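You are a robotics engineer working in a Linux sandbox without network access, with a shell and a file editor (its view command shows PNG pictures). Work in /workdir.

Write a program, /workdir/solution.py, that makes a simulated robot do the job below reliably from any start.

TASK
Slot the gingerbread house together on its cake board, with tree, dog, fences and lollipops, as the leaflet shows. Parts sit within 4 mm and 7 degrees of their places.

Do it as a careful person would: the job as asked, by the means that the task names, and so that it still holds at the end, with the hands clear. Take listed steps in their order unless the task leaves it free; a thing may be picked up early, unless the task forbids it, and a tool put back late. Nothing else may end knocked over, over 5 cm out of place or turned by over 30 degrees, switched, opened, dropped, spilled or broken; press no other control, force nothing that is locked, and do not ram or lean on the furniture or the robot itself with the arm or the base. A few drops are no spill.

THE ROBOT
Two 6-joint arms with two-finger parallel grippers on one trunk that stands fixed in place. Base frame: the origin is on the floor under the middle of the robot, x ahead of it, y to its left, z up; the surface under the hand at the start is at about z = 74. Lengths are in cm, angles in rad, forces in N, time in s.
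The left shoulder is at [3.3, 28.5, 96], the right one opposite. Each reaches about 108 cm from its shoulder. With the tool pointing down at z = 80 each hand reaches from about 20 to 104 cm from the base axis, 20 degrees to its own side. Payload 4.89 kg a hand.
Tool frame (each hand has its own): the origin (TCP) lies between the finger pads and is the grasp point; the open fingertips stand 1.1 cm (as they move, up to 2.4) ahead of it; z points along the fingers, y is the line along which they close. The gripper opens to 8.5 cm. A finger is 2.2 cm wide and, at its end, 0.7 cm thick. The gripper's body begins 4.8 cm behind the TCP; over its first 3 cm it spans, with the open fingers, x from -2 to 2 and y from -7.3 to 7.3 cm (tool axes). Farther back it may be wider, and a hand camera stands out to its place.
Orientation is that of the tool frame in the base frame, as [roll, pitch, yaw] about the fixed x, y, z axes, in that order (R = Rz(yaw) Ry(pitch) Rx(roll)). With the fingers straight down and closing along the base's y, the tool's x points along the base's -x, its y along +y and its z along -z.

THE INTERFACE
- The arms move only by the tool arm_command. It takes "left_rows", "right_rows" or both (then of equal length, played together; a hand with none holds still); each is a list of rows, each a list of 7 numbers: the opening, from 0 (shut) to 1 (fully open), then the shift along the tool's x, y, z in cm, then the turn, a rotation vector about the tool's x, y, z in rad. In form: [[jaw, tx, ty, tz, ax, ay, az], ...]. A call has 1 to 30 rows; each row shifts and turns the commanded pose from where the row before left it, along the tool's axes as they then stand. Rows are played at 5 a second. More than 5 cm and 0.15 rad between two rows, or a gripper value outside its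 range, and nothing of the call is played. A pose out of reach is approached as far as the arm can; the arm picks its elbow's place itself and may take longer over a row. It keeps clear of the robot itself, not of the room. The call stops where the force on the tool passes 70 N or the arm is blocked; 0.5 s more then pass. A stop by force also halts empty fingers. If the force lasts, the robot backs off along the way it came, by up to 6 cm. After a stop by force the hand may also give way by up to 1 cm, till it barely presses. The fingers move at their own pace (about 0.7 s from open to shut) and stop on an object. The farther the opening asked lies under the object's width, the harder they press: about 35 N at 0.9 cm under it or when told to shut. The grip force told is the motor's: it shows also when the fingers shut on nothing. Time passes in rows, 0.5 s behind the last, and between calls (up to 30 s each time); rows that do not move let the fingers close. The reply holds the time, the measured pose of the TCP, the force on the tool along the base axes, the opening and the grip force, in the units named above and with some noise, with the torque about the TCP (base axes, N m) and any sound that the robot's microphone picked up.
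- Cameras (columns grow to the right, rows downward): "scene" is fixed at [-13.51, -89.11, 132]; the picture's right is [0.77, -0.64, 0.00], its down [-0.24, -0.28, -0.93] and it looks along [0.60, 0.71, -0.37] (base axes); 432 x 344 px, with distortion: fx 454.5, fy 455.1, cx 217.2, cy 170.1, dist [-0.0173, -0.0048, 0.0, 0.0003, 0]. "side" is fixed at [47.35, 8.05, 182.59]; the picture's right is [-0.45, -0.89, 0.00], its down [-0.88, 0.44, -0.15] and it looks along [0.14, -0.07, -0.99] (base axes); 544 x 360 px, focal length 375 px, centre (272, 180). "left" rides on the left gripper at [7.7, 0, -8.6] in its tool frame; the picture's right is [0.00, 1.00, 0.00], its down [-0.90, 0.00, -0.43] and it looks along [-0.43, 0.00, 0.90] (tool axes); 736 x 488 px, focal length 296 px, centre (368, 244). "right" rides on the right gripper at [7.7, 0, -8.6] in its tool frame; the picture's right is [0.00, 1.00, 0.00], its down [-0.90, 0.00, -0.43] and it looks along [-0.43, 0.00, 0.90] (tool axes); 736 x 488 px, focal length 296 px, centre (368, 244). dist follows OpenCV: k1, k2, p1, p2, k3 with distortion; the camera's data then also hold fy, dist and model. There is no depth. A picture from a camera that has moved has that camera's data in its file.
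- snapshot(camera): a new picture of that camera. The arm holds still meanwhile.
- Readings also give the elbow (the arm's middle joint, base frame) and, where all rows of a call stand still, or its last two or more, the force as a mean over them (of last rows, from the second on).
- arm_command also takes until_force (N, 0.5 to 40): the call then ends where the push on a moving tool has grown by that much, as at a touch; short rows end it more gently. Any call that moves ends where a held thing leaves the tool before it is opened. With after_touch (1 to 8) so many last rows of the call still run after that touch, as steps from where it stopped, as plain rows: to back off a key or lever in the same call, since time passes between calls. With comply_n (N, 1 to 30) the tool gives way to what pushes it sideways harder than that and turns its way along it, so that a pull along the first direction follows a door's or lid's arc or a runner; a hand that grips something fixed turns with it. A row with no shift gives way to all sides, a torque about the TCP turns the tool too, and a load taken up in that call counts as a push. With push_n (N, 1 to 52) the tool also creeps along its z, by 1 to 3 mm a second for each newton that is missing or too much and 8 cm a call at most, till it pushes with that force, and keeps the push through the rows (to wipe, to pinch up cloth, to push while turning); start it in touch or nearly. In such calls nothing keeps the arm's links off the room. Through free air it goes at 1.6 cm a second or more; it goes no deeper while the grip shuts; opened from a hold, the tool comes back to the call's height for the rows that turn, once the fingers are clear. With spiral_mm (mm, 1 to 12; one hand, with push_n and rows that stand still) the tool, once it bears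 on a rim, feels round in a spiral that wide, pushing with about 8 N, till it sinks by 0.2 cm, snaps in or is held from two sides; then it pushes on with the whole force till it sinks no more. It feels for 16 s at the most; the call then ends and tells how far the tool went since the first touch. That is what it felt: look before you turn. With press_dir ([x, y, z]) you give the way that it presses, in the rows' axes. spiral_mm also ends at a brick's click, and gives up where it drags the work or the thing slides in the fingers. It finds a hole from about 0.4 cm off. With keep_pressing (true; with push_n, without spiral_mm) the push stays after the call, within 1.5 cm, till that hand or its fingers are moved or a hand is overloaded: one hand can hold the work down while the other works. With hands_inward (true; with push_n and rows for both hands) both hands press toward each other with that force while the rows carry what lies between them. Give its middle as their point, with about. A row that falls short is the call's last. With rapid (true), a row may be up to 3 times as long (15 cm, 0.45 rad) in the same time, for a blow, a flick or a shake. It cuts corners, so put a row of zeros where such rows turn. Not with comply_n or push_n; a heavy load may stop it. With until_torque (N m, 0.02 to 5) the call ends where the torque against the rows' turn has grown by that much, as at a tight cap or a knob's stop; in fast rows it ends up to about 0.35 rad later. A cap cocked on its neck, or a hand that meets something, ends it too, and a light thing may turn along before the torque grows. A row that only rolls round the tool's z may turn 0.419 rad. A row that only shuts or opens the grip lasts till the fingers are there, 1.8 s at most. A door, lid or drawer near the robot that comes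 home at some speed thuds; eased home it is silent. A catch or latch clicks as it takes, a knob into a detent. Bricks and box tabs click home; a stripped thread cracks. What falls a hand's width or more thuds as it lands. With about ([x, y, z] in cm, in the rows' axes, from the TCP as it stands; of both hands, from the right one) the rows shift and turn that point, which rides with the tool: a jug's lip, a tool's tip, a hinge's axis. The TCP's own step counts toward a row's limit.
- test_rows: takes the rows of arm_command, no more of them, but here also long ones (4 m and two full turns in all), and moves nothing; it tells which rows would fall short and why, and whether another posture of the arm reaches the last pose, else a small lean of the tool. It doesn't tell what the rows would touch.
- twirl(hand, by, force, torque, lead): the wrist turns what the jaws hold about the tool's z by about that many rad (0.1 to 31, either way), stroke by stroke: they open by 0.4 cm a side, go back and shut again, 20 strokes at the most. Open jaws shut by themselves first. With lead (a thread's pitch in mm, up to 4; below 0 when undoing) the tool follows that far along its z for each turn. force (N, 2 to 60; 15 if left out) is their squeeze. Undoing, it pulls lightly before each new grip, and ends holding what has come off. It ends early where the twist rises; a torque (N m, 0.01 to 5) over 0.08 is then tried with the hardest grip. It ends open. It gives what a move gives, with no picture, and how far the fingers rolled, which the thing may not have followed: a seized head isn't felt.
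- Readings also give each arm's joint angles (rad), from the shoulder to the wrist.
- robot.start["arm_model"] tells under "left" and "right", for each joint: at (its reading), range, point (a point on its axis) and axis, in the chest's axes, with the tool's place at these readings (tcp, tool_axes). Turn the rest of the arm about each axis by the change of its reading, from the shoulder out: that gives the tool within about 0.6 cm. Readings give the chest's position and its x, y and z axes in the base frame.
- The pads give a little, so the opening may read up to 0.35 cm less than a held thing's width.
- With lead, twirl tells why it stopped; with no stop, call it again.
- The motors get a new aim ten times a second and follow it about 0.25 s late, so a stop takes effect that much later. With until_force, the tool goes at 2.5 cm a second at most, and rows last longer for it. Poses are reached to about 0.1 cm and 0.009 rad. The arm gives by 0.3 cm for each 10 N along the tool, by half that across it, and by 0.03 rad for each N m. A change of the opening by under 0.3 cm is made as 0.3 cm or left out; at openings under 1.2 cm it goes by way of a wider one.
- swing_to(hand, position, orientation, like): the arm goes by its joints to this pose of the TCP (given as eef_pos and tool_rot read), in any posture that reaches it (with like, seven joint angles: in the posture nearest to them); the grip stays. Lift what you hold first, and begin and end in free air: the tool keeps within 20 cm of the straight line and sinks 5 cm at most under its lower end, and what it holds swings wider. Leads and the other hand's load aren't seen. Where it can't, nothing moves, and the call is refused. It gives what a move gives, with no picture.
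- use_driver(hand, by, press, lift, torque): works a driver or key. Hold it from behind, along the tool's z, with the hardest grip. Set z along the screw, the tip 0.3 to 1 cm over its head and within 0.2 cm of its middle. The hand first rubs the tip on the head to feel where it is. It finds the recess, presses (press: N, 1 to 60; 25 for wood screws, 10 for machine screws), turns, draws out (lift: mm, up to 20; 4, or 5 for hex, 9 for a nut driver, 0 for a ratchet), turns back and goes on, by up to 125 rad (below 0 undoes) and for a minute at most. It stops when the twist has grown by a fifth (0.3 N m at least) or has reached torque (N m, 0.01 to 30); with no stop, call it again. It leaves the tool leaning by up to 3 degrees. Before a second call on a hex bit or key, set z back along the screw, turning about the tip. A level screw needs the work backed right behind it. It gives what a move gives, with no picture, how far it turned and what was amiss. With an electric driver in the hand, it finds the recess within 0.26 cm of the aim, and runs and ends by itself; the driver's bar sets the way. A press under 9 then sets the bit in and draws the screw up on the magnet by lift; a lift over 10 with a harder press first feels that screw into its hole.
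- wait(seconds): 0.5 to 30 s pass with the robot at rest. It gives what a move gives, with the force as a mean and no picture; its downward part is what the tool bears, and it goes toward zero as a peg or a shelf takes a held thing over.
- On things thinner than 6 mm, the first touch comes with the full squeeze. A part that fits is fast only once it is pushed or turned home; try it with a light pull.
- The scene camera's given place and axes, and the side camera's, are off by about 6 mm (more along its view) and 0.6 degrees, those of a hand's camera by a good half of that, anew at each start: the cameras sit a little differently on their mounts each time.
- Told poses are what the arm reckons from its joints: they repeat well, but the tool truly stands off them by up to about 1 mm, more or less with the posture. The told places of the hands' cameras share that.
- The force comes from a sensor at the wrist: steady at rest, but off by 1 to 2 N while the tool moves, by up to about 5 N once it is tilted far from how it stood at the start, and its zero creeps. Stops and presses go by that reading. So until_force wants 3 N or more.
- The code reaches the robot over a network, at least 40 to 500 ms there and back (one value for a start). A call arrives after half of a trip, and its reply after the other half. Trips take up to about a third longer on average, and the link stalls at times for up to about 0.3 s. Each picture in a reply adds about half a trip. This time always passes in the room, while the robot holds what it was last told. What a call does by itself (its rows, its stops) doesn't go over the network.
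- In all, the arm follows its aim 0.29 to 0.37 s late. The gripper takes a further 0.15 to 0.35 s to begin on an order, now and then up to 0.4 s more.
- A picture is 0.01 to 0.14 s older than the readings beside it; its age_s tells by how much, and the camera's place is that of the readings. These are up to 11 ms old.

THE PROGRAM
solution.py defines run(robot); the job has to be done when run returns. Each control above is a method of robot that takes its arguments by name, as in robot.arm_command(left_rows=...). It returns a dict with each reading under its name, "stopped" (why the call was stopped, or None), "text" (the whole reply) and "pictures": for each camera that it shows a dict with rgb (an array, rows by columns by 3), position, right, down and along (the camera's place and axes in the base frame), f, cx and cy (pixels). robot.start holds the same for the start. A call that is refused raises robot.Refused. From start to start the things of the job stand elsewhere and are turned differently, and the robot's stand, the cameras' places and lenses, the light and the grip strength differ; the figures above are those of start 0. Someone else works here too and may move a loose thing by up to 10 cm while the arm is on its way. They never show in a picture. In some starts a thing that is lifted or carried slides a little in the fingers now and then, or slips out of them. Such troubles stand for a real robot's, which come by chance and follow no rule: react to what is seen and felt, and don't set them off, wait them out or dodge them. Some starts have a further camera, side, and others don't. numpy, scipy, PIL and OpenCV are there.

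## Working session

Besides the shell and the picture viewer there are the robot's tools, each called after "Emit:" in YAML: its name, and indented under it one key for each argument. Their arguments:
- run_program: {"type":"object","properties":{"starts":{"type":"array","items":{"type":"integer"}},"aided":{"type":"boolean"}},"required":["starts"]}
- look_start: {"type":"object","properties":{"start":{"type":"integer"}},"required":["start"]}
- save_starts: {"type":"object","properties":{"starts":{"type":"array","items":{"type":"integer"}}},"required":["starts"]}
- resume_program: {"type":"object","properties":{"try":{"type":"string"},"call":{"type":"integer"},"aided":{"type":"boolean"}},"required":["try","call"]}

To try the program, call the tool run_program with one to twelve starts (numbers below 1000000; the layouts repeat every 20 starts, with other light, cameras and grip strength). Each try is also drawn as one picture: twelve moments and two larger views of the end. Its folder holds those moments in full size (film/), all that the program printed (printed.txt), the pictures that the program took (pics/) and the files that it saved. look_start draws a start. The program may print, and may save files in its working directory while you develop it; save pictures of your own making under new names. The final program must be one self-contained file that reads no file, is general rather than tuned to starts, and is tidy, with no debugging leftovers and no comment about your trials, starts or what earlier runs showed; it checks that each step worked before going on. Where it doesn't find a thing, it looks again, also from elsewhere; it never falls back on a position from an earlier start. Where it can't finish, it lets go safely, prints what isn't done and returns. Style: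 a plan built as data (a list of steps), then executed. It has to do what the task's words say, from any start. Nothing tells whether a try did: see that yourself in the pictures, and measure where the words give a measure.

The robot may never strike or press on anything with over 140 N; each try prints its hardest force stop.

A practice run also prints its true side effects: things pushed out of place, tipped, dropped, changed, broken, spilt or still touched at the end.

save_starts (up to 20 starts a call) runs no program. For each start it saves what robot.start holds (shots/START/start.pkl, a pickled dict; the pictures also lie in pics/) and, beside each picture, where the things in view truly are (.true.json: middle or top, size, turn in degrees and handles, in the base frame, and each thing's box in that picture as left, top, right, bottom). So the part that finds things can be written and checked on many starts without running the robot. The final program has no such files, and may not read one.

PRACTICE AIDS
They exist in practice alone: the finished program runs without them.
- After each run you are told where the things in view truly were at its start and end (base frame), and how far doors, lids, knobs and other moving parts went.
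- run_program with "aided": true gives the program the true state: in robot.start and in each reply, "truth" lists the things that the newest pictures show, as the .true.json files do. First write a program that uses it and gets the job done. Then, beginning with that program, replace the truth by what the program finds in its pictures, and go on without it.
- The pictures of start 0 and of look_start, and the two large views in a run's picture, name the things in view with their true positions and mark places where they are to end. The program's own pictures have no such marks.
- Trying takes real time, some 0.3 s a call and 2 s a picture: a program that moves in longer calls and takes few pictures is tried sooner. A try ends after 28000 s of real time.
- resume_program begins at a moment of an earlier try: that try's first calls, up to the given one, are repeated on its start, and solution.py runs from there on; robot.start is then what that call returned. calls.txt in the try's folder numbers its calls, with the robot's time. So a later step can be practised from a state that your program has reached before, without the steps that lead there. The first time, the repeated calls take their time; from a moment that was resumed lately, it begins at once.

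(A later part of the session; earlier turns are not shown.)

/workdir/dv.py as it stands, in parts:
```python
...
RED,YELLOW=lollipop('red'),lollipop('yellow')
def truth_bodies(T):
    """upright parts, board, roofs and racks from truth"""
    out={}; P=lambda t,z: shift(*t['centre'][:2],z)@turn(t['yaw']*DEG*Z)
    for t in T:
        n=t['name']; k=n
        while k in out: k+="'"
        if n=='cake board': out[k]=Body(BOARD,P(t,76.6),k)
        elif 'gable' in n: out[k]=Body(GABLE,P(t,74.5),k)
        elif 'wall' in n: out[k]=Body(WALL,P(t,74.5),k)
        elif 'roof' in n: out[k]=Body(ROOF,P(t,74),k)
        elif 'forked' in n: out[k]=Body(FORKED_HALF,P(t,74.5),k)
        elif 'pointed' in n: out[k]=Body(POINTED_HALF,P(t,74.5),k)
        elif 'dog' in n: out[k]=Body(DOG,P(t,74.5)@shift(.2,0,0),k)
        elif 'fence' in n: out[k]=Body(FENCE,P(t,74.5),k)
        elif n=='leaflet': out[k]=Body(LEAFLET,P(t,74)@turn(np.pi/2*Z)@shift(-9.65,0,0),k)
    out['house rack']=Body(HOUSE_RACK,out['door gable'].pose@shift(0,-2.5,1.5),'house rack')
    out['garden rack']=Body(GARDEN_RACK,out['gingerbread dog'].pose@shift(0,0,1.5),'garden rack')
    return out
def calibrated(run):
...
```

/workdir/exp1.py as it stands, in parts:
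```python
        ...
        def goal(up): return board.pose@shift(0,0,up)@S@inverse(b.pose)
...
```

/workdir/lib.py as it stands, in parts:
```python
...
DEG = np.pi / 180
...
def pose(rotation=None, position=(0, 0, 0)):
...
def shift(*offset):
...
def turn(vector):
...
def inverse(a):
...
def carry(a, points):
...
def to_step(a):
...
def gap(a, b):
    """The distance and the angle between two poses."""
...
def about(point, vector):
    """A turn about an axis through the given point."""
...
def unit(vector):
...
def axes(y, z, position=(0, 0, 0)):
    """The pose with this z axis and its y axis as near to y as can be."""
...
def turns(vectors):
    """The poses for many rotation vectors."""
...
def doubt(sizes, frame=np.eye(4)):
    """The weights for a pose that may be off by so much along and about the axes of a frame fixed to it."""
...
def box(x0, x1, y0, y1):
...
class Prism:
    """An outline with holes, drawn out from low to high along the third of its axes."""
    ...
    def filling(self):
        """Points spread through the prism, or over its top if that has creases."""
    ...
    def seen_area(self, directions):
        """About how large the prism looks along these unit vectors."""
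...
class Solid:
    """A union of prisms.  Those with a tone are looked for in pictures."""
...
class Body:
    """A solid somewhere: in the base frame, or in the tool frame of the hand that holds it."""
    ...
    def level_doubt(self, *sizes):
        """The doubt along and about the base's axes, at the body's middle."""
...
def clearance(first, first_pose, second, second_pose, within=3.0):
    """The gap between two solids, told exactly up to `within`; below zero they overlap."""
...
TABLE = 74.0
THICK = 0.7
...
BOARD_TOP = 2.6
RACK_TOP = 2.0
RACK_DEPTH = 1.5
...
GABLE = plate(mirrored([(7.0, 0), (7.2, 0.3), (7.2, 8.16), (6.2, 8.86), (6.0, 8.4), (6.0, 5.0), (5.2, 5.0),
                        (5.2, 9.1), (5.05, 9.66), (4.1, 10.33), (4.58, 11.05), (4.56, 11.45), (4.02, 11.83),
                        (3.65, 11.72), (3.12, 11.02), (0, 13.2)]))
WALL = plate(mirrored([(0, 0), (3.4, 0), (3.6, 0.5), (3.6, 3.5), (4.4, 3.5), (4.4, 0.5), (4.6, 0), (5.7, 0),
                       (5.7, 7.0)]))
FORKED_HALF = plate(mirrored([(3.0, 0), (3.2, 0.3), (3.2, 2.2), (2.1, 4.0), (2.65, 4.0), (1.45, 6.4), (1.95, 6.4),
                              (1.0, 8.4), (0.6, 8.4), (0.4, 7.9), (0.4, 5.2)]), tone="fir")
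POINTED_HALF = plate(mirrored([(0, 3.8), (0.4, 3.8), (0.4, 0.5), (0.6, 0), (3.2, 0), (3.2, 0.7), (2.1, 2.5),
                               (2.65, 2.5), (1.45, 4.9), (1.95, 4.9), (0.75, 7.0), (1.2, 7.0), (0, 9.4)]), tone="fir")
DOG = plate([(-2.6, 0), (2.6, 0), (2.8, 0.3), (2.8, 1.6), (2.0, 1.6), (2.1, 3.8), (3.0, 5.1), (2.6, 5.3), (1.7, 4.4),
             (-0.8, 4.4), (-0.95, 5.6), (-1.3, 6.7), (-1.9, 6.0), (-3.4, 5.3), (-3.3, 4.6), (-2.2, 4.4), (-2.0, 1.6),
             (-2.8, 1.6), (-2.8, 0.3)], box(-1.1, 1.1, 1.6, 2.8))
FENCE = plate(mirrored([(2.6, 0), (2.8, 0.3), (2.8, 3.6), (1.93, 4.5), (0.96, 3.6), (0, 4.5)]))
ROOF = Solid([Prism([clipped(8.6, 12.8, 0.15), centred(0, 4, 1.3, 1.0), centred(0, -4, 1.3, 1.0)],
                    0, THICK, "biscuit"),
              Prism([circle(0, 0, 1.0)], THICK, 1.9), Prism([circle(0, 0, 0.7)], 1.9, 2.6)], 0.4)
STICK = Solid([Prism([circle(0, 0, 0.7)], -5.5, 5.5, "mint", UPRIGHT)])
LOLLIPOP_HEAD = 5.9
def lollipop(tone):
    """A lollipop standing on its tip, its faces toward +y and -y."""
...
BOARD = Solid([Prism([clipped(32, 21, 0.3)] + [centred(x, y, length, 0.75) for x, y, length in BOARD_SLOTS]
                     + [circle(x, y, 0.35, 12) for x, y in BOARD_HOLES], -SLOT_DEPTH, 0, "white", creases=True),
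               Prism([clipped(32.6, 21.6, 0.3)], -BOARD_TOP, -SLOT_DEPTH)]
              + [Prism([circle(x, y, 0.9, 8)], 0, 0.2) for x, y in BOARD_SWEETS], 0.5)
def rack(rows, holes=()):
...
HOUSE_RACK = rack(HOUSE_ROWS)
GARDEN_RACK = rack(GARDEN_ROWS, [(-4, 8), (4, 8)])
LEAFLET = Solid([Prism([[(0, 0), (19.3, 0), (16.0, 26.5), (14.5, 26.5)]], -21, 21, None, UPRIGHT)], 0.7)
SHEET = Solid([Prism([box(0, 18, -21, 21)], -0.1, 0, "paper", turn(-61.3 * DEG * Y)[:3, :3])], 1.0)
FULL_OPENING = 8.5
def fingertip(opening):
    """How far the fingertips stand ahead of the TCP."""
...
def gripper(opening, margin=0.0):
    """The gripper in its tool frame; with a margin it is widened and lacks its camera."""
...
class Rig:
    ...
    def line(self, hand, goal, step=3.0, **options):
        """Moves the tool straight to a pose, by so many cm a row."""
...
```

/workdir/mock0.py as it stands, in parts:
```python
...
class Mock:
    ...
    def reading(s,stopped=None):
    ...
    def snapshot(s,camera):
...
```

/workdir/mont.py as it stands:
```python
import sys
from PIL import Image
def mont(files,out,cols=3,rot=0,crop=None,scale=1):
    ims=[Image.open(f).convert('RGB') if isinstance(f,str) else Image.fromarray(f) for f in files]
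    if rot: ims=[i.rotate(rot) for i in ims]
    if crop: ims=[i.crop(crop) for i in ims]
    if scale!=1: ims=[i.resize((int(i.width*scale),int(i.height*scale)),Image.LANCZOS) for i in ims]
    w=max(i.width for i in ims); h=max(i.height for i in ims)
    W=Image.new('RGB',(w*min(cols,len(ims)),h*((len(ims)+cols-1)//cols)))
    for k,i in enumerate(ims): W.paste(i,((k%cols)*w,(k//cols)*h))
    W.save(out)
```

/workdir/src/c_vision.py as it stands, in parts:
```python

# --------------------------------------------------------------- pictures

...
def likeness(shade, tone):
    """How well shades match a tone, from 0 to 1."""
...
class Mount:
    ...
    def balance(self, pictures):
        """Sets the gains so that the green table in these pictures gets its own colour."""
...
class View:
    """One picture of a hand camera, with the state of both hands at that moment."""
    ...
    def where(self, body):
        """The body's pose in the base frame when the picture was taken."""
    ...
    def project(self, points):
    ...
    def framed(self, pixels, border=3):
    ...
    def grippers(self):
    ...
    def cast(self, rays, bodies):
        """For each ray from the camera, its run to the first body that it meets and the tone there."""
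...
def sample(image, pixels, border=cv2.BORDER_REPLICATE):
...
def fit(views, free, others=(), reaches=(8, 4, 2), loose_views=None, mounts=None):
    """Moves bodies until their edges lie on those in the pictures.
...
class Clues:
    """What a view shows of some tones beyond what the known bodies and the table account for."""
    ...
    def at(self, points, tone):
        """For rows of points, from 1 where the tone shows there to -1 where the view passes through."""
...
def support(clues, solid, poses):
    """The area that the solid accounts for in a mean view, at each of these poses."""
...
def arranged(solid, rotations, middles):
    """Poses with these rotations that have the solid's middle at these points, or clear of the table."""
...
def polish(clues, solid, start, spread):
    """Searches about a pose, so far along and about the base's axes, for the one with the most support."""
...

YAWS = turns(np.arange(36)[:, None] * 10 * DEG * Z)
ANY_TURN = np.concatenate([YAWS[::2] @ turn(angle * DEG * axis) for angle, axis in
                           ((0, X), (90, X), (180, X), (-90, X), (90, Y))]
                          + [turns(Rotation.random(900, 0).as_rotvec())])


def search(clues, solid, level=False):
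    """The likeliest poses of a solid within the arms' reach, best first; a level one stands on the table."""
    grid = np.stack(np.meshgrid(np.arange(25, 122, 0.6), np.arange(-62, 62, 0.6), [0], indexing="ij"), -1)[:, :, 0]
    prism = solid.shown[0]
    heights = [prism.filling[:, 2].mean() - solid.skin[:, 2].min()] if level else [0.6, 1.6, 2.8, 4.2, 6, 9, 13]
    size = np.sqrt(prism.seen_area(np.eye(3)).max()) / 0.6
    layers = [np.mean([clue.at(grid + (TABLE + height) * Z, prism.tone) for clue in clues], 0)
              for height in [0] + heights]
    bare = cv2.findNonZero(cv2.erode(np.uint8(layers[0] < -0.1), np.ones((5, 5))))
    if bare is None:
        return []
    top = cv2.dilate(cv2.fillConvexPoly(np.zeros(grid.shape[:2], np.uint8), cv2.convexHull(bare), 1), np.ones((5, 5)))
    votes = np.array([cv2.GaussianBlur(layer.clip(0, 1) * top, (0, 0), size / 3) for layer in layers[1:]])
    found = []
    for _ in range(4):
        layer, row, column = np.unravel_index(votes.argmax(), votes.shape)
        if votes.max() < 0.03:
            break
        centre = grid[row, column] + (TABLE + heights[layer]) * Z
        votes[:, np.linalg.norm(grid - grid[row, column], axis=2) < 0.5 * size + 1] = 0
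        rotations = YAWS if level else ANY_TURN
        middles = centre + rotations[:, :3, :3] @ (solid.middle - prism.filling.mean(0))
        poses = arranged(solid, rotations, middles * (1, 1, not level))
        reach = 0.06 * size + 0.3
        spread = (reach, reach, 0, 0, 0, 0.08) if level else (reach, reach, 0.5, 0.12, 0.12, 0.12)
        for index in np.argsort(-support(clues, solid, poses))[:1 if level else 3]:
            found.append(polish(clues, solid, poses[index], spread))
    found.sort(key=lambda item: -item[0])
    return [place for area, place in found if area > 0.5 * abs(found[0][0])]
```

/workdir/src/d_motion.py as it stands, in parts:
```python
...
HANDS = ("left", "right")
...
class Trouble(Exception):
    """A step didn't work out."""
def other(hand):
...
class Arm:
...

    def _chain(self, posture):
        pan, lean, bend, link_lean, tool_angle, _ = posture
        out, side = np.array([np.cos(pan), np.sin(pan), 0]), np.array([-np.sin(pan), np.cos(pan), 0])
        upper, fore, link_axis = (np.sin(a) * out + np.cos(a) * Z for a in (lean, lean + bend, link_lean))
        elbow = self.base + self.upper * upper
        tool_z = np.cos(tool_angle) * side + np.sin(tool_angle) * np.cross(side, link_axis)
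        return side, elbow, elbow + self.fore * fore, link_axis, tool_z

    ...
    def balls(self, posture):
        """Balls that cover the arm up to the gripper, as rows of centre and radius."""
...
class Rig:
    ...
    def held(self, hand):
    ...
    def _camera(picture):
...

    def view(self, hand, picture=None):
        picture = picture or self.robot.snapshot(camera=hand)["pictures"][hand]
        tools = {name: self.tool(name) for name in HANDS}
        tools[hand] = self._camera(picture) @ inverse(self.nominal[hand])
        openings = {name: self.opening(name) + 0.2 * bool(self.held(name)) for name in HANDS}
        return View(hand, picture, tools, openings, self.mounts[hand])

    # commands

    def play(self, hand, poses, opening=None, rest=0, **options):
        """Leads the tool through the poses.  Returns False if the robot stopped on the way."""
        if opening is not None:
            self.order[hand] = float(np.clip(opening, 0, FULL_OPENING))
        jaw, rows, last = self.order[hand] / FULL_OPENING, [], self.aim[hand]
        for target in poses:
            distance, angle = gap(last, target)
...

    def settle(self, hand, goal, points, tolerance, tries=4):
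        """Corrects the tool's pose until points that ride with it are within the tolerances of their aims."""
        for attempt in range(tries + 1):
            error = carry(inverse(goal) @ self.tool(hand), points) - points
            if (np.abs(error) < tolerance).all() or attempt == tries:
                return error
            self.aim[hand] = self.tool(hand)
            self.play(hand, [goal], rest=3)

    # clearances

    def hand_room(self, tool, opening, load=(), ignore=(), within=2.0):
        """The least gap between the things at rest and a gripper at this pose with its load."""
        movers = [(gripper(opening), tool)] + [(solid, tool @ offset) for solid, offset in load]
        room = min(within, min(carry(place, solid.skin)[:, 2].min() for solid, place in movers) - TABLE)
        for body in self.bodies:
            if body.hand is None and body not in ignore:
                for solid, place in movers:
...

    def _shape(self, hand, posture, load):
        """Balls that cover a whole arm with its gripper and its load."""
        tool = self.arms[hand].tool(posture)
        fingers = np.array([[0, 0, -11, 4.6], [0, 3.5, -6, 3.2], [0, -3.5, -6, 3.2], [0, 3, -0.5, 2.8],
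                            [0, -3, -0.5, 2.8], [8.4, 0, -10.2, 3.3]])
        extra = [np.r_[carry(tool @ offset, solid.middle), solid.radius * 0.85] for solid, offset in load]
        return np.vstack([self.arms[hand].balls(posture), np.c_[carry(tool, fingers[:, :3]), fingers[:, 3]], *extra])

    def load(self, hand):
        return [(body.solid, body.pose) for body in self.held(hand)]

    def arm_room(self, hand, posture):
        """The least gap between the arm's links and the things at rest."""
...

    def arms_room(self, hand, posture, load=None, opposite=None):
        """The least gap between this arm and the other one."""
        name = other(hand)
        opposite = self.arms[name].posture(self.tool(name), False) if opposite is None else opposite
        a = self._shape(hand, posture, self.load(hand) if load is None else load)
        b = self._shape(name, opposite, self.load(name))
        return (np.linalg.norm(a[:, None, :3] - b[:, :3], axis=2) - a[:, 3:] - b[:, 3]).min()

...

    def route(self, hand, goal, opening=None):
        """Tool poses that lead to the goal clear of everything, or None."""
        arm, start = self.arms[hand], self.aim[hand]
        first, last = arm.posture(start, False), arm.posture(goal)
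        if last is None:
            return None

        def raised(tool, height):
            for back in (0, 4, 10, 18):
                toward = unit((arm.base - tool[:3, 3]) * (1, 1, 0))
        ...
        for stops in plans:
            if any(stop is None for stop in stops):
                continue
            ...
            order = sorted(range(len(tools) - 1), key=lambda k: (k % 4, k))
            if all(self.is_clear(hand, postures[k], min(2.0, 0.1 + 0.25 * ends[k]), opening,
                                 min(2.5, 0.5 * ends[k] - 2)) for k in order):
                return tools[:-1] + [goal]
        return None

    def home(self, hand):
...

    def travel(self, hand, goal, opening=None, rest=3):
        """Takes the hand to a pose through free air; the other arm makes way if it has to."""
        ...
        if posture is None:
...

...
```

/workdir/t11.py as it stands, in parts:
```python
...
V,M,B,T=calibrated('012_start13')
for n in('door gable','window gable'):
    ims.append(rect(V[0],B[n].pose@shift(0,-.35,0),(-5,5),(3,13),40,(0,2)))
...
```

View /workdir/pics/a.png

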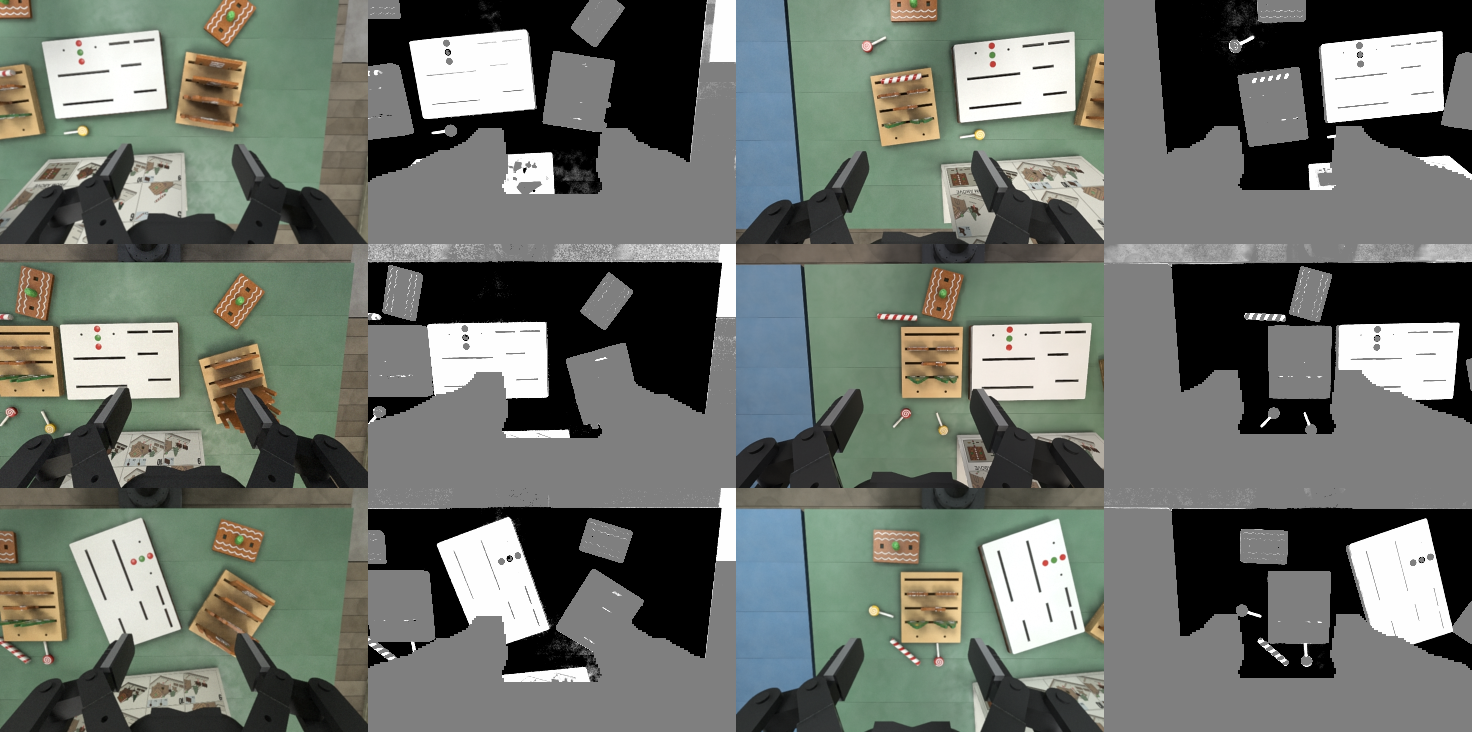

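```bash
cd /workdir && cat > t14.py <<'E'
from dv import *
for s in (1,2,7,10,12,13,16,19):
    V,M,B,T=calibrated(f'012_start{s}'); O=V[:6]+V[6:-1:3]
    known=[B['cake board'],B['leaflet']]; t=time.time(); line=[]
    cl=[Clues(v,known,['wood']) for v in O]; P=search(cl,HOUSE_RACK,True)
    for n in('house rack','garden rack'):
        d=[to_step(inverse(B[n].pose)@p@turn(f*np.pi*Z)) for p in P for f in(0,1)]; k=np.argmin([np.linalg.norm(x*[1,1,1,10,10,10]) for x in d]); line.append((k//2,d[k][[0,1,5]].round(2)))
    known=[b for n,b in B.items() if 'roof' not in n]
    for name,solid in(('roof panel',ROOF),('roof panel',ROOF),('peppermint stick',STICK),('red lollipop',RED),('yellow lollipop',YELLOW)):
        cl=[Clues(v,known,[p.tone for p in solid.shown]) for v in O]; P=search(cl,solid); res=[]
        for p in P[:4]:
            b=Body(solid,p); m=fit(O,{b:b.level_doubt(.5,.5,.5,.15,.15,.15)},known,(6,4,2))[b]; res.append((m.found,m.share,b))
        f,sh,b=max(res,key=lambda r:r[0]*r[1]); known.append(b)
        e=min((b.middle-t['centre'] for t in T if t['name']==name),key=np.linalg.norm)
        line.append((name[:3],[round(r[1],2) for r in res],e.round(1),int(np.degrees(np.arccos(b.pose[2,2 if solid is ROOF else 1])))))
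    print(s,round(time.time()-t),line)
E
python3 t14.py | sed 's/array//g; s/np.int64//g; s/  */ /g'
```

```text
1 10 [((2), ([57.08, 11.2 , 0.8 ])), ((0), ([-0.66, -0.18, 0.02])), ('roo', [0.81, 0.81, 0.82, 0.81], ([ 0.1, 0.1, -0.1]), 0), ('roo', [0.82, 0.81, 0.23, 0.35], ([-0. , 0.1, -0. ]), 0), ('pep', [0.7, 0.71, 0.7, 0.01], ([-0., 0., 0.]), 90), ('red', [0.78, 0.86, 0.76], ([ 0.1, -0. , 0.1]), 34), ('yel', [0.73, 0.73, 0.63], ([-0. , 0.1, 0.3]), 23)]
2 8 [((2), ([ 55.09, -13.63, -0.76])), ((0), ([ 0.33, -0.35, 0.01])), ('roo', [0.81, 0.81, 0.81, 0.75], ([-0. , 0. , -0.1]), 1), ('roo', [0.75, 0.76, 0.67, 0.25], ([-0.1, -0. , 0. ]), 1), ('pep', [0.86, 0.87, 0.86, 0.86], ([-0. , -0.1, 0. ]), 89), ('red', [0.73, 0.83, 0.81], ([-0. , -0.1, 0.5]), 125), ('yel', [0.8, 0.81, 0.83], ([-0.1, -0.1, 0.1]), 28)]
7 8 [((1), ([ 55.24, -22.71, -0.43])), ((1), ([-0.45, 0.29, -0.15])), ('roo', [0.8, 0.8, 0.8, 0.81], ([ 0. , 0.1, -0. ]), 0), ('roo', [0.82, 0.81, 0.82], ([0.1, 0.1, 0. ]), 0), ('pep', [0.82, 0.85, 0.85, 0.81], ([ 0. , 0.1, -0. ]), 90), ('red', [0.71, 0.71, 0.71], ([-0. , 0.1, 0.1]), 1), ('yel', [0.67, 0.7, 0.66, 0.68], ([0.1, 0.1, 0. ]), 10)]
10 8 [((1), ([56.72, 9.72, -0.22])), ((1), ([-3.26, -1.23, -0.62])), ('roo', [0.89, 0.89, 0.89, 0.79], ([-0. , 0. , -0.1]), 0), ('roo', [0.79, 0.81, 0.77], ([-0., 0., -0.]), 0), ('pep', [0.75, 0.74, 0.75, 0.67], ([-0. , 0. , 0.1]), 89), ('red', [0.78, 0.79, 0.79], ([ 0. , 0.1, -0. ]), 6), ('yel', [0.7, 0.7, 0.61], ([-0.1, -0. , 0.2]), 23)]
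12 6 [((3), ([ 0.74, -0.12, 0. ])), ((1), ([-3.02, -1.2 , -0.63])), ('roo', [0.87, 0.86, 0.87, 0.84], ([ 0., -0., -0.]), 0), ('roo', [0.84, 0.84, 0.83, 0.82], ([-0. , -0.1, 0. ]), 0), ('pep', [0.71, 0.72, 0.71, 0.83], ([-0.1, -0.2, 0.1]), 89), ('red', [0.69, 0.7, 0.64], ([-2. , 1.5, 0.3]), 170), ('yel', [0.72, 0.73, 0.57], ([ 0. , -0.1, 0. ]), 24)]
13 8 [((3), ([ 0.09, 0.01, -0.16])), ((1), ([-0.68, -0.37, 0.03])), ('roo', [0.82, 0.82, 0.87, 0.88], ([ 0. , 0.1, -0.1]), 0), ('roo', [0.87, 0.88, 0.4, 0.54], ([-0.1, 0.2, 0.2]), 3), ('pep', [0.77, 0.75, 0.75, 0.76], ([-0. , 0.1, -0.1]), 74), ('red', [0.76, 0.77, 0.39], ([-0.1, 0. , 0.1]), 176), ('yel', [0.74, 0.81, 0.77], ([-0., -0., -0.]), 27)]
16 8 [((1), ([59.59, 5.06, -0.59])), ((0), ([-0.62, -0.43, 0.05])), ('roo', [0.83, 0.82, 0.83, 0.86], ([-0. , 0. , -0.1]), 0), ('roo', [0.86, 0.87, 0.41], ([-0., 0., 0.]), 0), ('pep', [0.82, 0.82, 0.84, 0.84], ([ 0. , -0. , 0.1]), 89), ('red', [0.78, 0.71, 0.72, 0.76], ([-0.1, -0. , 0. ]), 176), ('yel', [0.74, 0.73, 0.75], ([-0. , -0. , 0.2]), 18)]
19 8 [((3), ([ 0.73, -0.15, -0.02])), ((0), ([-0.36, -0.44, 0.03])), ('roo', [0.81, 0.81, 0.81, 0.91], ([ 0. , -0. , -0.1]), 0), ('roo', [0.81, 0.81, 0.81], ([-0.1, -0. , 0.1]), 2), ('pep', [0.83, 0.7, 0.79, 0.81], ([-0. , -0. , 0.1]), 90), ('red', [0.68, 0.69, 0.68], ([0.1, 0.1, 0. ]), 172), ('yel', [0.74, 0.74, 0.6], ([-0.1, -0.2, 0.2]), 154)]
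```

```bash
cd /workdir && python3 - <<'E'
s=open('src/c_vision.py').read()
a=s.index('YAWS = turns(')
s=s[:a]+'''YAWS = turns(np.arange(36)[:, None] * 10 * DEG * Z)
SQUARE_TURNS = Rotation.create_group("O").as_matrix()
ANY_TURN = np.concatenate([YAWS @ turn(angle * DEG * axis) for angle, axis in ((0, X), (90, X), (-90, X), (90, Y))]
                          + [turns(Rotation.random(1200, 0).as_rotvec())])
CELL = 0.6
GRID = np.stack(np.meshgrid(np.arange(20, 135, CELL), np.arange(-70, 70, CELL), [TABLE], indexing="ij"), -1)[:, :, 0]


def table_outline(views):
    """The corners of the table's top, as far as the views show it."""
    bare = [sample(likeness(view.shade, "table"), view.project(GRID), cv2.BORDER_CONSTANT) > 0.6 for view in views]
    _, labels, sizes, _ = cv2.connectedComponentsWithStats(cv2.erode(np.uint8(np.any(bare, 0)), np.ones((3, 3))))
    large = 1 + np.flatnonzero(sizes[1:, cv2.CC_STAT_AREA] > 400)
    return cv2.convexHull(np.float32(GRID[np.isin(labels, large), :2])) if len(large) else None


def search(clues, solid, table, level=False):
    """The likeliest poses of a solid over the table, best first; a level one stands upright on the table."""
    prism, random = solid.shown[0], np.random.default_rng(0)
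    heights = [prism.filling[:, 2].mean() - solid.skin[:, 2].min()] if level else [0.6, 1.6, 2.8, 4.2, 6, 9, 13]
    size = np.sqrt(prism.seen_area(np.eye(3)).max())
    top = cv2.fillConvexPoly(np.zeros(GRID.shape[:2]), np.int32((table - GRID[0, 0, :2])[..., ::-1] / CELL), 1)
    votes = np.array([cv2.GaussianBlur(np.mean([clue.at(GRID + height * Z, prism.tone) for clue in clues], 0).clip(0, 1)
                                       * top, (0, 0), size / CELL / 3) for height in heights])
    rotations = np.tile(YAWS, (20, 1, 1)) if level else ANY_TURN
    reach = 0.1 * size + 0.3
    spread = np.array((reach, reach, 0, 0, 0, 0.08) if level else (reach, reach, 0.5, 0.12, 0.12, 0.12))
    found = []
    while len(found) < 12 and votes.max() > 0.03:
        layer, row, column = np.unravel_index(votes.argmax(), votes.shape)
        votes[:, np.linalg.norm(GRID - GRID[row, column], axis=2) < 0.8 * size + 1] = 0
        middles = (GRID[row, column] + heights[layer] * Z + rotations[:, :3, :3] @ (solid.middle - prism.filling.mean(0))
                   + level * random.normal(size=(len(rotations), 3)) * spread[:3])
        poses = arranged(solid, rotations, middles * (1, 1, not level))
        found += [polish(clues, solid, poses[index], spread) for index in np.argsort(-support(clues, solid, poses))[:4]]
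    found.sort(key=lambda item: -item[0])
    return [place for area, place in found[:6] if area > 0.5 * abs(found[0][0])]
'''
open('src/c_vision.py','w').write(s)

s=open('src/d_motion.py').read()
a=s.index('    def view(self, hand, picture=None):'); b=s.index('    # commands')
s=s[:a]+'''    def view(self, hand, picture=None):
        picture = picture or self.robot.snapshot(camera=hand)["pictures"][hand]
        return self.view_from(hand, self._camera(picture) @ inverse(self.nominal[hand]), self.opening(hand), picture)

    def view_from(self, hand, tool, opening, picture=None):
        """The view from this tool pose; without a picture it serves to tell what would be in sight."""
        tools = {other(hand): self.tool(other(hand)), hand: tool}
        openings = {other(hand): self.opening(other(hand)), hand: opening}
        openings = {name: width + 0.2 * bool(self.held(name)) for name, width in openings.items()}
        return View(hand, picture or self.robot.start["pictures"][hand], tools, openings, self.mounts[hand])

'''+s[b:]
a=s.index('    def settle(self'); b=s.index('    # clearances')
s=s[:a]+'''    def home_in(self, hand, start, goal, points):
        """Goes from start to goal, again with a correction while points that ride with the tool miss their line."""
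        along = unit(goal[:3, 3] - start[:3, 3])
        for _ in range(3):
            self.line(hand, start, 1.5)
            if not self.line(hand, goal, 0.3, rest=3, until_force=6):
                return False
            miss = carry(self.tool(hand), points) - carry(goal, points)
            if np.linalg.norm(np.cross(miss, along), axis=1).max() < 0.05:
                break
            self.aim[hand] = self.tool(hand)
        return True

'''+s[b:]
a=s.index('    def _shape(self'); b=s.index('    def load(self')
s=s[:a]+'''    def _balls(self, hand, posture, load):
        """Balls that cover an arm's links, and balls that cover its gripper and its load."""
        tool = self.arms[hand].tool(posture)
        fingers = np.array([[0, 0, -11, 4.6], [0, 3.5, -6, 3.2], [0, -3.5, -6, 3.2], [0, 3, -0.5, 2.8],
                            [0, -3, -0.5, 2.8], [8.4, 0, -10.2, 3.3]])
        extra = [np.r_[carry(tool @ offset, solid.middle), solid.radius] for solid, offset in load]
        return self.arms[hand].balls(posture), np.vstack([np.c_[carry(tool, fingers[:, :3]), fingers[:, 3]], *extra])

'''+s[b:]
a=s.index('    def arms_room(self'); b=s.index('    # paths')
s=s[:a]+'''    def links_room(self, hand, posture, opposite):
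        """The least gaps between the two arms: where a link is concerned, and roughly between the hands."""
        def room(a, b):
            return (np.linalg.norm(a[:, None, :3] - b[:, :3], axis=2) - a[:, 3:] - b[:, 3]).min()

        links, end = self._balls(hand, posture, self.load(hand))
        far_links, far_end = self._balls(other(hand), opposite, self.load(other(hand)))
        return min(room(links, far_links), room(links, far_end), room(end, far_links)), room(end, far_end)

    def arms_room(self, hand, posture, opening):
        """The least gap between this arm and the other one as it stands, with their loads."""
        name = other(hand)
        links, hands = self.links_room(hand, posture, self.arms[name].posture(self.tool(name), False))
        if hands < 3:
            tool = self.arms[hand].tool(posture)
            mine = [(gripper(opening), np.eye(4))] + self.load(hand)
            theirs = [(gripper(self.opening(name)), np.eye(4))] + self.load(name)
            hands = min(clearance(a, tool @ a_pose, b, self.tool(name) @ b_pose)
                        for a, a_pose in mine for b, b_pose in theirs)
        return min(links, hands)

    def is_clear(self, hand, posture, room, opening):
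        return (self.arms_room(hand, posture, opening) > room and self.arm_room(hand, posture) > 1.0
                and self.hand_room(self.arms[hand].tool(posture), opening, self.load(hand), within=room + 0.1) > room)

'''+s[b:]
s=s.replace('''    def route(self, hand, goal, opening=None):
        """Tool poses that lead to the goal clear of everything, or None."""''','''    def route(self, hand, goal, opening):
        """Tool poses that lead to the goal clear of everything, or None."""''')
s=s.replace('''            if all(self.is_clear(hand, postures[k], min(2.0, 0.1 + 0.25 * ends[k]), opening,
                                 min(2.5, 0.5 * ends[k] - 2)) for k in order):''','''            if all(self.is_clear(hand, postures[k], min(2.0, 0.25 * ends[k] - 0.3), opening) for k in order):''')
a=s.index('    def travel(self'); 
s=s[:a]+'''    def travel(self, hand, goal, opening=None, rest=4):
        """Takes the hand to a pose through free air; the other arm, if it is empty, makes way where it has to."""
        if max(np.divide(gap(self.aim[hand], self.tool(hand)), (0.15, 0.01))) > 1:
            self.aim[hand] = self.tool(hand)
        name, widest = other(hand), max(self.opening(hand), opening or 0)
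        posture = self.arms[hand].posture(goal)
        if posture is None:
            raise Trouble(f"the {hand} hand can't reach where it has to go")
        path = self.route(hand, goal, widest) if self.held(name) or self.arms_room(hand, posture, widest) > 2 else None
        if path is None and not self.held(name) and self.park(name):
            path = self.route(hand, goal, widest)
        if path is None:
            raise Trouble(f"the {hand} hand finds no clear way")
        if not self.play(hand, path, opening, rest):
            raise Trouble(f"the {hand} hand didn't get there: {self.reading['stopped'] or 'it fell short'}")

    def park(self, hand):
        path = self.route(hand, self.home(hand), self.opening(hand))
        return bool(path) and self.play(hand, path)

    def viewpoint(self, hand, target, distance, heading, dip, roll=0.0):
        """The tool pose whose camera looks at the target along this heading, dipping so far under the level."""
        along = np.array([np.cos(heading) * np.cos(dip), np.sin(heading) * np.cos(dip), -np.sin(dip)])
        right = np.array([-np.sin(heading), np.cos(heading), 0])
        camera = axes(np.cross(along, right), along, target - distance * along) @ turn(roll * Z) @ turn(-0.15 * X)
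        return camera @ inverse(self.nominal[hand])
'''
s=s.replace('''    def _chain(self, posture):''','''    def strain(self, *tools):
        """How awkward the worst of these tool poses is for the arm; infinite if one is out of reach."""
        postures = [self.posture(tool) for tool in tools]
        if any(posture is None for posture in postures):
            return np.inf
        return max(3 * max(0.6 - bend, 0) + 3 * max(0.75 - np.sin(tool_angle), 0) + 0.1 * abs(roll)
                   + max(abs(roll) - 2.4, 0) for _, _, bend, _, tool_angle, roll in postures)

    def _chain(self, posture):''')
open('src/d_motion.py','w').write(s)
E
cat > src/e_kit.py <<'E'


# ---------------------------------------------------- the parts and grips

HALF_TURN = turn(np.pi * Z)
BACK = shift(0, 0, -4.5)


@dataclass(eq=False)
class Grip:
    """A way to hold a part: the tool's pose in the part's frame and the width between the pads."""
    tool: np.ndarray
    width: float
    cost: float
    flat: bool
    firm: bool

    @property
    def opening(self):
        return min(self.width + 1.5, FULL_OPENING)

    def play(self):
        """The doubt of the held part's pose: it can slide along the pads and turn between them."""
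        rocking = 0.01 if self.flat else 0.1
        return doubt((0.4, 0.04, 0.4, rocking, 0.12, rocking), self.tool @ shift(0, 0, 1.3))


def face_grips(centre, approach, cost, tilts=(0, 12, 25, 38), closing=Y, width=THICK):
    """Grips with the pads' ends flat on two faces, round this centre, leaning by the tilts to either side."""
    return [Grip(axes(closing, approach, centre) @ turn(tilt * DEG * Y) @ shift(0, 0, 1.05 - fingertip(width)) @ flip,
                 width, cost + (tilt / 30) ** 2, True, True)
            for tilt in sorted({*tilts, *np.negative(tilts)}) for flip in (np.eye(4), HALF_TURN)]


def tip_grips(deepest, approach, closing, width, cost, tilts=(0, 15, 30), firm=False):
    """Grips with the fingertips on a low thing; however they lean, they go no deeper than this point."""
    return [Grip(axes(closing, approach, deepest) @ shift(0, 0, -0.5 * np.sin(abs(tilt) * DEG)) @ turn(tilt * DEG * Y)
                 @ shift(0.6 * np.sign(tilt), 0, -fingertip(width)) @ flip, width, cost + (tilt / 25) ** 2, False, firm)
            for tilt in sorted({*tilts, *np.negative(tilts)}) for flip in (np.eye(4), HALF_TURN)]


def edge_grips(x, z, angle, width, cost=0.0):
    """Grips across two edges of a plate that lies on either face."""
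    closing = np.cos(angle * DEG) * X + np.sin(angle * DEG) * Z
    return [grip for side in (1, -1)
            for grip in tip_grips((x, side * 0.22, z), side * Y, closing, width, 1.5 + cost, (0, 15))]


def plate_grips(*spots):
    """Grips from the top at the first spot (x, z), and at a cost at the others and their mirror images."""
    (x, z), *others = spots
    return face_grips((x, 0, z), -Z, 0) + [grip for x, z in others for side in (1, -1)
                                           for grip in face_grips((side * x, 0, z), -Z, 0.7)]


def side_grips(x, z):
    return [grip for side in (1, -1) for grip in face_grips((side * x, 0, z), -side * X, 2.5, (0, 25))]


def heading(angle):
    return np.cos(angle * DEG) * X + np.sin(angle * DEG) * Y


@dataclass(eq=False)
class Kind:
    """A shape of part: its grips, the turns that leave it the same and the axis that is up when it lies."""
    solid: Solid
    grips: list
    alike: tuple = (np.eye(4), HALF_TURN)
    lying: tuple = (Y, -Y)


GABLE_KIND = Kind(GABLE, plate_grips((0, 10.95), (2.0, 9.6)) + side_grips(5.6, 3.5)
                  + edge_grips(4.22, 11.55, -35, 1.2) + edge_grips(-4.22, 11.55, 35, 1.2))
WALL_KIND = Kind(WALL, plate_grips((0, 5.55), (1.8, 5.55), (3.8, 5.6)) + side_grips(4.4, 5.0)
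                 + edge_grips(0, 3.5, 90, 7.0) + edge_grips(2.1, 3.5, 90, 7.0, 0.5) + edge_grips(-2.1, 3.5, 90, 7.0, 0.5))
FORKED_KIND = Kind(FORKED_HALF, plate_grips((0, 5.45), (1.2, 4.0)) + side_grips(1.7, 2.6) + edge_grips(0, 1.2, 0, 6.4))
POINTED_KIND = Kind(POINTED_HALF, plate_grips((0, 8.2), (1.8, 4.0)) + side_grips(1.9, 2.0) + edge_grips(0, 0.4, 0, 6.4))
DOG_KIND = Kind(DOG, plate_grips((-0.3, 3.5), (1.3, 3.6)) + side_grips(1.5, 3.4) + edge_grips(0, 0.9, 0, 5.6)
                + edge_grips(0.45, 2.2, 90, 4.4, 0.5), alike=(np.eye(4),))
FENCE_KIND = Kind(FENCE, plate_grips((0, 2.95), (1.6, 3.0)) + side_grips(1.7, 2.8) + edge_grips(0, 1.4, 0, 5.6)
                  + edge_grips(0, 2.25, 90, 4.5, 0.5))
ROOF_KIND = Kind(ROOF, [grip for angle in range(0, 180, 30) for grip in tip_grips(
    (0, 0, THICK + 0.2), -Z, heading(90 + angle), 2.0, 0.6 * np.sin(angle * DEG), (0, 15, 30, 45), True)]
    + [grip for x, y in ((3.2, 0), (-3.2, 0), (0, 5.6), (0, -5.6))
       for grip in face_grips((x, y, THICK / 2), -unit(np.array([x, y, 0])), 4.0, (0, 30), Z)], lying=(Z,))
STICK_KIND = Kind(STICK, [grip for y in (0, 2, -2, 3.8, -3.8) for angle in range(0, 360, 30)
                          for down in [turn(angle * DEG * Y)[:3, 2]]
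                          for grip in tip_grips(y * Y + 0.42 * down, down, np.cross(Y, down), 1.4, abs(y) / 4, firm=True)],
                  alike=tuple(flip @ turn(angle * DEG * Y) for flip in (np.eye(4), HALF_TURN)
                              for angle in range(0, 360, 30)), lying=())


def lollipop_kind(tone):
    head = LOLLIPOP_HEAD * Z
    return Kind(lollipop(tone), face_grips(head + 0.3 * Z, -Z, 0, (0, 20, 40), width=1.0)
                + [grip for side in (1, -1) for grip in face_grips(head + 0.3 * side * X, -side * X, 3, (0, 20, 40), width=1.0)]
                + [grip for side in (1, -1) for angle in (0, 25, -25, 45, -45) for grip in tip_grips(
                    head + 0.37 * side * Y, side * Y, turn(angle * DEG * Y)[:3, 0], 3.0, 0.8 + abs(angle) / 40)]
                + [grip for z in (2.9, 1.6) for angle in range(0, 360, 30) for grip in tip_grips(
                    z * Z + 0.36 * heading(angle), heading(angle), heading(angle + 90), 0.6, (2.9 - z) / 3)])


@dataclass(eq=False)
class Part(Body):
    """A part of the kit: packed in a rack or loose at first, then in a grip, at last in its seat on the board."""
    kind: Kind = None
    rack: Body = None
    slot: np.ndarray = None
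    grip: Grip = None
    seat: np.ndarray = None


def new_kit():
    """The two racks and all the parts, as the kit comes packed."""
    house, garden = Body(HOUSE_RACK, None, "house rack"), Body(GARDEN_RACK, None, "garden rack")
    contents = [("door gable", GABLE_KIND, house, 0, 2.5), ("window gable", GABLE_KIND, house, 0, 7.5),
                ("wall", WALL_KIND, house, 0, -2.5), ("wall", WALL_KIND, house, 0, -7.5),
                ("forked tree half", FORKED_KIND, garden, -3.9, 4), ("pointed tree half", POINTED_KIND, garden, 3.9, 4),
                ("dog", DOG_KIND, garden, 0, 0), ("fence", FENCE_KIND, garden, -3.9, -4),
                ("fence", FENCE_KIND, garden, 3.9, -4)]
    loose = [("roof panel", ROOF_KIND), ("roof panel", ROOF_KIND), ("peppermint stick", STICK_KIND),
             ("red lollipop", lollipop_kind("red")), ("yellow lollipop", lollipop_kind("yellow"))]
    return [garden, house], (
        [Part(kind.solid, None, name, None, kind, rack, shift(x, y, -RACK_DEPTH)) for name, kind, rack, x, y in contents]
        + [Part(kind.solid, None, name, None, kind) for name, kind in loose])
E
cat > src/f_scene.py <<'E'


# --------------------------------------------------------- finding things

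OVERVIEWS = [((98, 16), 56, 48), ((88, 26), 44, 70), ((68, 24), 44, 82), ((52, 26), 42, 88)]
SECOND_OVERVIEWS = [((92, 38), 48, 58), ((80, 4), 46, 62), ((66, 42), 40, 75), ((56, 8), 40, 80)]
UNSEEN = Body(Solid([Prism([box(30, 125, -75, 75)], TABLE, TABLE + 16)], 5), np.eye(4))
ARM_PLAY = doubt((0.07, 0.07, 0.07, 0.001, 0.001, 0.001))
GOOD_SHARE = 0.55


class Scene:
    """Finds the things on the table and keeps their poses up to date."""

    def __init__(self, rig):
        self.rig = rig
        self.board, self.leaflet = Body(BOARD, None, "cake board"), Body(LEAFLET, None, "leaflet")
        self.racks, self.parts = new_kit()
        self.table = None

    def knows(self, body):
        return body in self.rig.bodies

    def forget(self, body):
        self.rig.bodies = [known for known in self.rig.bodies if known is not body]

    def inland(self, point):
        """How far a point is from the table's edge, seen from above."""
        return cv2.pointPolygonTest(self.table, (float(point[0]), float(point[1])), True)

    # taking pictures

    def overview(self, stations):
        """Pictures of the whole table from high up, the hands mirroring each other."""
        rig, views = self.rig, []
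        for (x, y), distance, dip in stations:
            for hand, side in zip(HANDS, (1, -1)):
                with contextlib.suppress(Trouble):
                    if not rig.held(hand):
                        target = np.array([x, side * y, TABLE])
                        rig.travel(hand, rig.viewpoint(hand, target, distance, 0, dip * DEG), FULL_OPENING)
                        views.append(rig.view(hand))
        return views

    def look_at(self, body, hands=HANDS, earlier=(), also=None):
        """A picture of a body from where much of it shows and the earlier ones weren't taken; None if there is none."""
        rig, place = self.rig, self.rig.where(body)
        prism = body.solid.shown[0]
        middle = carry(place, body.solid.middle)
        target = middle if also is None else (middle + also) / 2
        options = []
        for hand, farther, angle, dip, roll in itertools.product([hand for hand in hands if not rig.held(hand)],
                                                                 (0, 6, 14), range(0, 360, 24), (30, 50, 70), (0, np.pi)):
            distance = 17 + 0.45 * body.solid.radius + farther
            tool = rig.viewpoint(hand, target, distance, angle * DEG, dip * DEG, roll)
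            along = unit(target - carry(tool, rig.nominal[hand][:3, 3]))
            novelty = np.prod([min(1, 0.05 + np.linalg.norm(unit(target - view.camera[:3, 3]) - along)) for view in earlier])
            worth = novelty * np.sqrt(prism.seen_area(along @ place[:3, :3])) / distance / (1 + rig.arms[hand].strain(tool))
            if worth > 0:
                options.append((worth, hand, tool))
        points, ranked = carry(place, body.solid.skin[::len(body.solid.skin) // 40 + 1]), []
        for worth, hand, tool in sorted(options, key=lambda option: -option[0]):
            if len(ranked) >= 4 and worth < sorted(option[0] for option in ranked)[-3]:
                break
            if rig.is_clear(hand, rig.arms[hand].posture(tool), 2.0, FULL_OPENING):
                view = rig.view_from(hand, tool, FULL_OPENING)
                run, _ = view.cast(points - view.camera[:3, 3], [b for b in rig.bodies if b is not body] + view.grippers())
                ranked.append((worth * np.mean((run > 0.97) & view.framed(view.project(points))) ** 2, hand, tool))
        for _, hand, tool in sorted(ranked, key=lambda option: -option[0])[:4]:
            path = rig.route(hand, tool, FULL_OPENING)
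            if path and rig.play(hand, path, FULL_OPENING, rest=4):
                return rig.view(hand)
        return None

    def looks_at(self, body, count, hands=HANDS):
        views = []
        for _ in range(count):
            views += filter(None, [self.look_at(body, hands, views)])
        return views

    # fitting

    def follow(self, body, before):
        """Moves what stands in a rack or on the board along with it."""
        for part in self.parts:
            if part.pose is not None and (part.rack is body or (body is self.board and part.seat is not None)):
                part.pose = body.pose @ inverse(before) @ part.pose

    def adjust(self, views, body, size, reaches=(6, 3, 2)):
        """Fits a body at rest that may be off by about this many cm, and returns the match."""
        before, angle = body.pose, min(size / body.solid.radius * 1.5, 0.3)
        sizes = (size, size, size, angle, angle, angle) if isinstance(body, Part) else (size, size, 0.05, 0.002, 0.002, angle)
        match = fit(views, {body: body.level_doubt(*sizes)}, self.rig.bodies, reaches, {view: ARM_PLAY for view in views})
        self.follow(body, before)
        return match[body]

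    def lay_flat(self, views, part, match):
        """Takes a part to lie flat on what is under it if the views bear that out as well as its fitted pose."""
        fitted = part.pose
        ups = [up for up in part.kind.lying if up @ fitted[2, :3] > 0.75]
        if part.kind is STICK_KIND and abs(fitted[2, 1]) < 0.15:
            ups = [unit(fitted[2, :3] * (1, 0, 1))]
        for up, floor in itertools.product(ups, TABLE + np.array([0, RACK_TOP, BOARD_TOP])):
            tipped = fitted[:3, :3] @ up
            flat = about(part.middle, unit(np.cross(tipped, Z)) * np.arccos(min(tipped[2], 1))) @ fitted
            drop = floor - carry(flat, part.solid.outline)[:, 2].min()
            if abs(drop) < 0.5:
                part.pose = shift(drop * Z) @ flat
                weights = {part: part.level_doubt(0.3, 0.3, 0.02, 0.002, 0.002, 0.1)}
                found = fit(views, weights, self.rig.bodies, (4, 2), {view: ARM_PLAY for view in views})[part]
                if found.share > match.share - 0.07:
                    return found
                part.pose = fitted
        return match

    def choose(self, views, body, guesses, size):
        """Fits the body from each guess and keeps the best; tells whether that is good enough."""
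        results = []
        for guess in guesses:
            before, body.pose = body.pose, guess
            if before is not None:
                self.follow(body, before)
            match = self.adjust(views, body, size, (10, 6, 3, 2) if size > 0.5 else (6, 3, 2))
            if isinstance(body, Part):
                match = self.lay_flat(views, body, match)
            results.append((match.found * match.share * (match.share > GOOD_SHARE), body.pose))
        worth, best = max(results, key=lambda result: result[0], default=(0, None))
        if worth > 12:
            before, body.pose = body.pose, best
            self.follow(body, before)
            self.rig.bodies += [] if self.knows(body) else [body]
        return worth > 12

    def candidates(self, views, solid, level):
        known = [body for body in self.rig.bodies if body is not UNSEEN]
        clues = [Clues(view, known, {prism.tone for prism in solid.shown}) for view in views]
        return search(clues, solid, self.table, level)

    def find(self, views, body):
        """Searches the views for a body whose place isn't known."""
        self.forget(body)
        if isinstance(body, Part):
            if body.rack and self.knows(body.rack):
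                slots = [body.rack.pose @ body.slot @ flip for flip in (np.eye(4), HALF_TURN)]
                if self.choose(views, body, slots, 0.4):
                    return True
            body.rack = None
            return self.choose(views, body, self.candidates(views, body.solid, False), 0.6)
        if body is self.board:
            guesses = [guess @ flip for guess in self.candidates(views, BOARD, True)[:2] for flip in (np.eye(4), HALF_TURN)]
            return self.choose(views, body, guesses, 1.0)
        packed = [part for part in self.parts if part.rack is body]
        stocked = Solid(body.solid.prisms + [prism.moved(part.slot[:3, 3]) for part in packed for prism in part.solid.prisms], 2)
        guesses = self.candidates(views, stocked, True)
        for part in packed:
            self.forget(part)
        if guesses:
            body.pose = guesses[0]
            for part in packed:
                part.pose = body.pose @ part.slot
            self.rig.bodies += packed
        found = self.choose(views, body, guesses[:2], 1.0)
        for part in packed:
            if not (found and self.find(views, part) if found else False):
                self.forget(part)
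        return found

    def tell_gables_apart(self, views):
        """The door gable has a red sweet under its peak where the window gable has none."""
        def redness(gable):
            spots = np.array([(x, side * THICK / 2, 9.6 + z) for side in (1, -1) for x in (-0.2, 0.2) for z in (-0.2, 0.2)])
            seen = []
            for view in views:
                points = carry(gable.pose, spots)
                run, _ = view.cast(points - view.camera[:3, 3], self.rig.bodies + view.grippers())
                pixels = view.project(points)
                seen += list(likeness(sample(view.shade, pixels[None]), "red")[0, (run > 0.99) & view.framed(pixels)])
            return np.mean(seen) if seen else np.nan

        door, window = ([part for part in self.parts if part.name == name][0] for name in ("door gable", "window gable"))
        if self.knows(door) and self.knows(window) and redness(window) > redness(door) + 0.2:
            door.name, window.name = window.name, door.name

    # surveys

    def survey(self):
        """Finds the table, the board and the leaflet, measures how the cameras sit, then finds the rest."""
        rig = self.rig
        views = [rig.view(hand, rig.robot.start["pictures"][hand]) for hand in HANDS]
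        for hand in HANDS:
            rig.line(hand, shift(max(106 - rig.aim[hand][2, 3], 0) * Z) @ rig.aim[hand])
        rig.bodies = [UNSEEN]
        for stations in (OVERVIEWS, SECOND_OVERVIEWS):
            views += self.overview(stations)
            rig.bodies = []
            for hand in HANDS:
                rig.mounts[hand].balance([view.rgb for view in views if view.hand == hand])
            self.table = table_outline(views)
            if self.table is not None:
                self.find_board(views)
            sheets = self.candidates(views, SHEET, True) if self.knows(self.board) else []
            if sheets:
                self.leaflet.pose = sheets[0]
                rig.bodies.append(self.leaflet)
            rig.bodies.append(UNSEEN)
            if self.knows(self.leaflet):
                break
        if not self.knows(self.board):
            raise Trouble("the cake board wasn't found")
        self.calibrate(views)
        self.forget(UNSEEN)
        for body in self.racks + self.parts:
            if not self.knows(body):
                self.find(views, body)
        self.tell_gables_apart(views)

    def find_board(self, views):
        """Fits the board together with the cameras' places, which are only roughly known so far."""
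        mounts, results = self.rig.mounts, []
        for guess in self.candidates(views, BOARD, True)[:2]:
            for flip in (np.eye(4), HALF_TURN):
                self.board.pose = guess @ flip
                for hand in HANDS:
                    mounts[hand].pose = self.rig.nominal[hand]
                match = self.fit_cameras(views, (16, 12, 8, 4, 2))
                results.append((match.share, self.board.pose, [mounts[hand].pose for hand in HANDS]))
        if results:
            share, self.board.pose, (mounts["left"].pose, mounts["right"].pose) = max(results, key=lambda result: result[0])
            self.rig.bodies += [self.board] * (share > GOOD_SHARE)

    def fit_cameras(self, views, reaches, loose_views=None):
        mounts = {mount: doubt((0.4, 0.4, 0.4, 0.008, 0.008, 0.008)) for mount in self.rig.mounts.values()}
        weights = {self.board: doubt((1, 1, 0.03, 0.001, 0.001, 0.05))}
        return fit(views, weights, [], reaches, loose_views, mounts)[self.board]

    def calibrate(self, views):
        """Adds close views of the board from all round and fits the cameras' places to them."""
        self.rig.bodies.remove(UNSEEN)
        guard = Body(Solid([Prism([box(30, 125, -75, 75)], TABLE, TABLE + 16)], 5), np.eye(4))
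        self.rig.bodies.append(UNSEEN)
        for hand in HANDS:
            self.rig.park(other(hand))
            views += self.looks_at(self.board, 5, [hand])
        self.fit_cameras(views, (8, 4, 2))
        for mount in self.rig.mounts.values():
            mount.margin = 0.15
        self.fit_cameras(views, (3, 2), {view: doubt((0.04, 0.04, 0.04, 0.0005, 0.0005, 0.0005)) for view in views})
E
```

```text
(no output)
```

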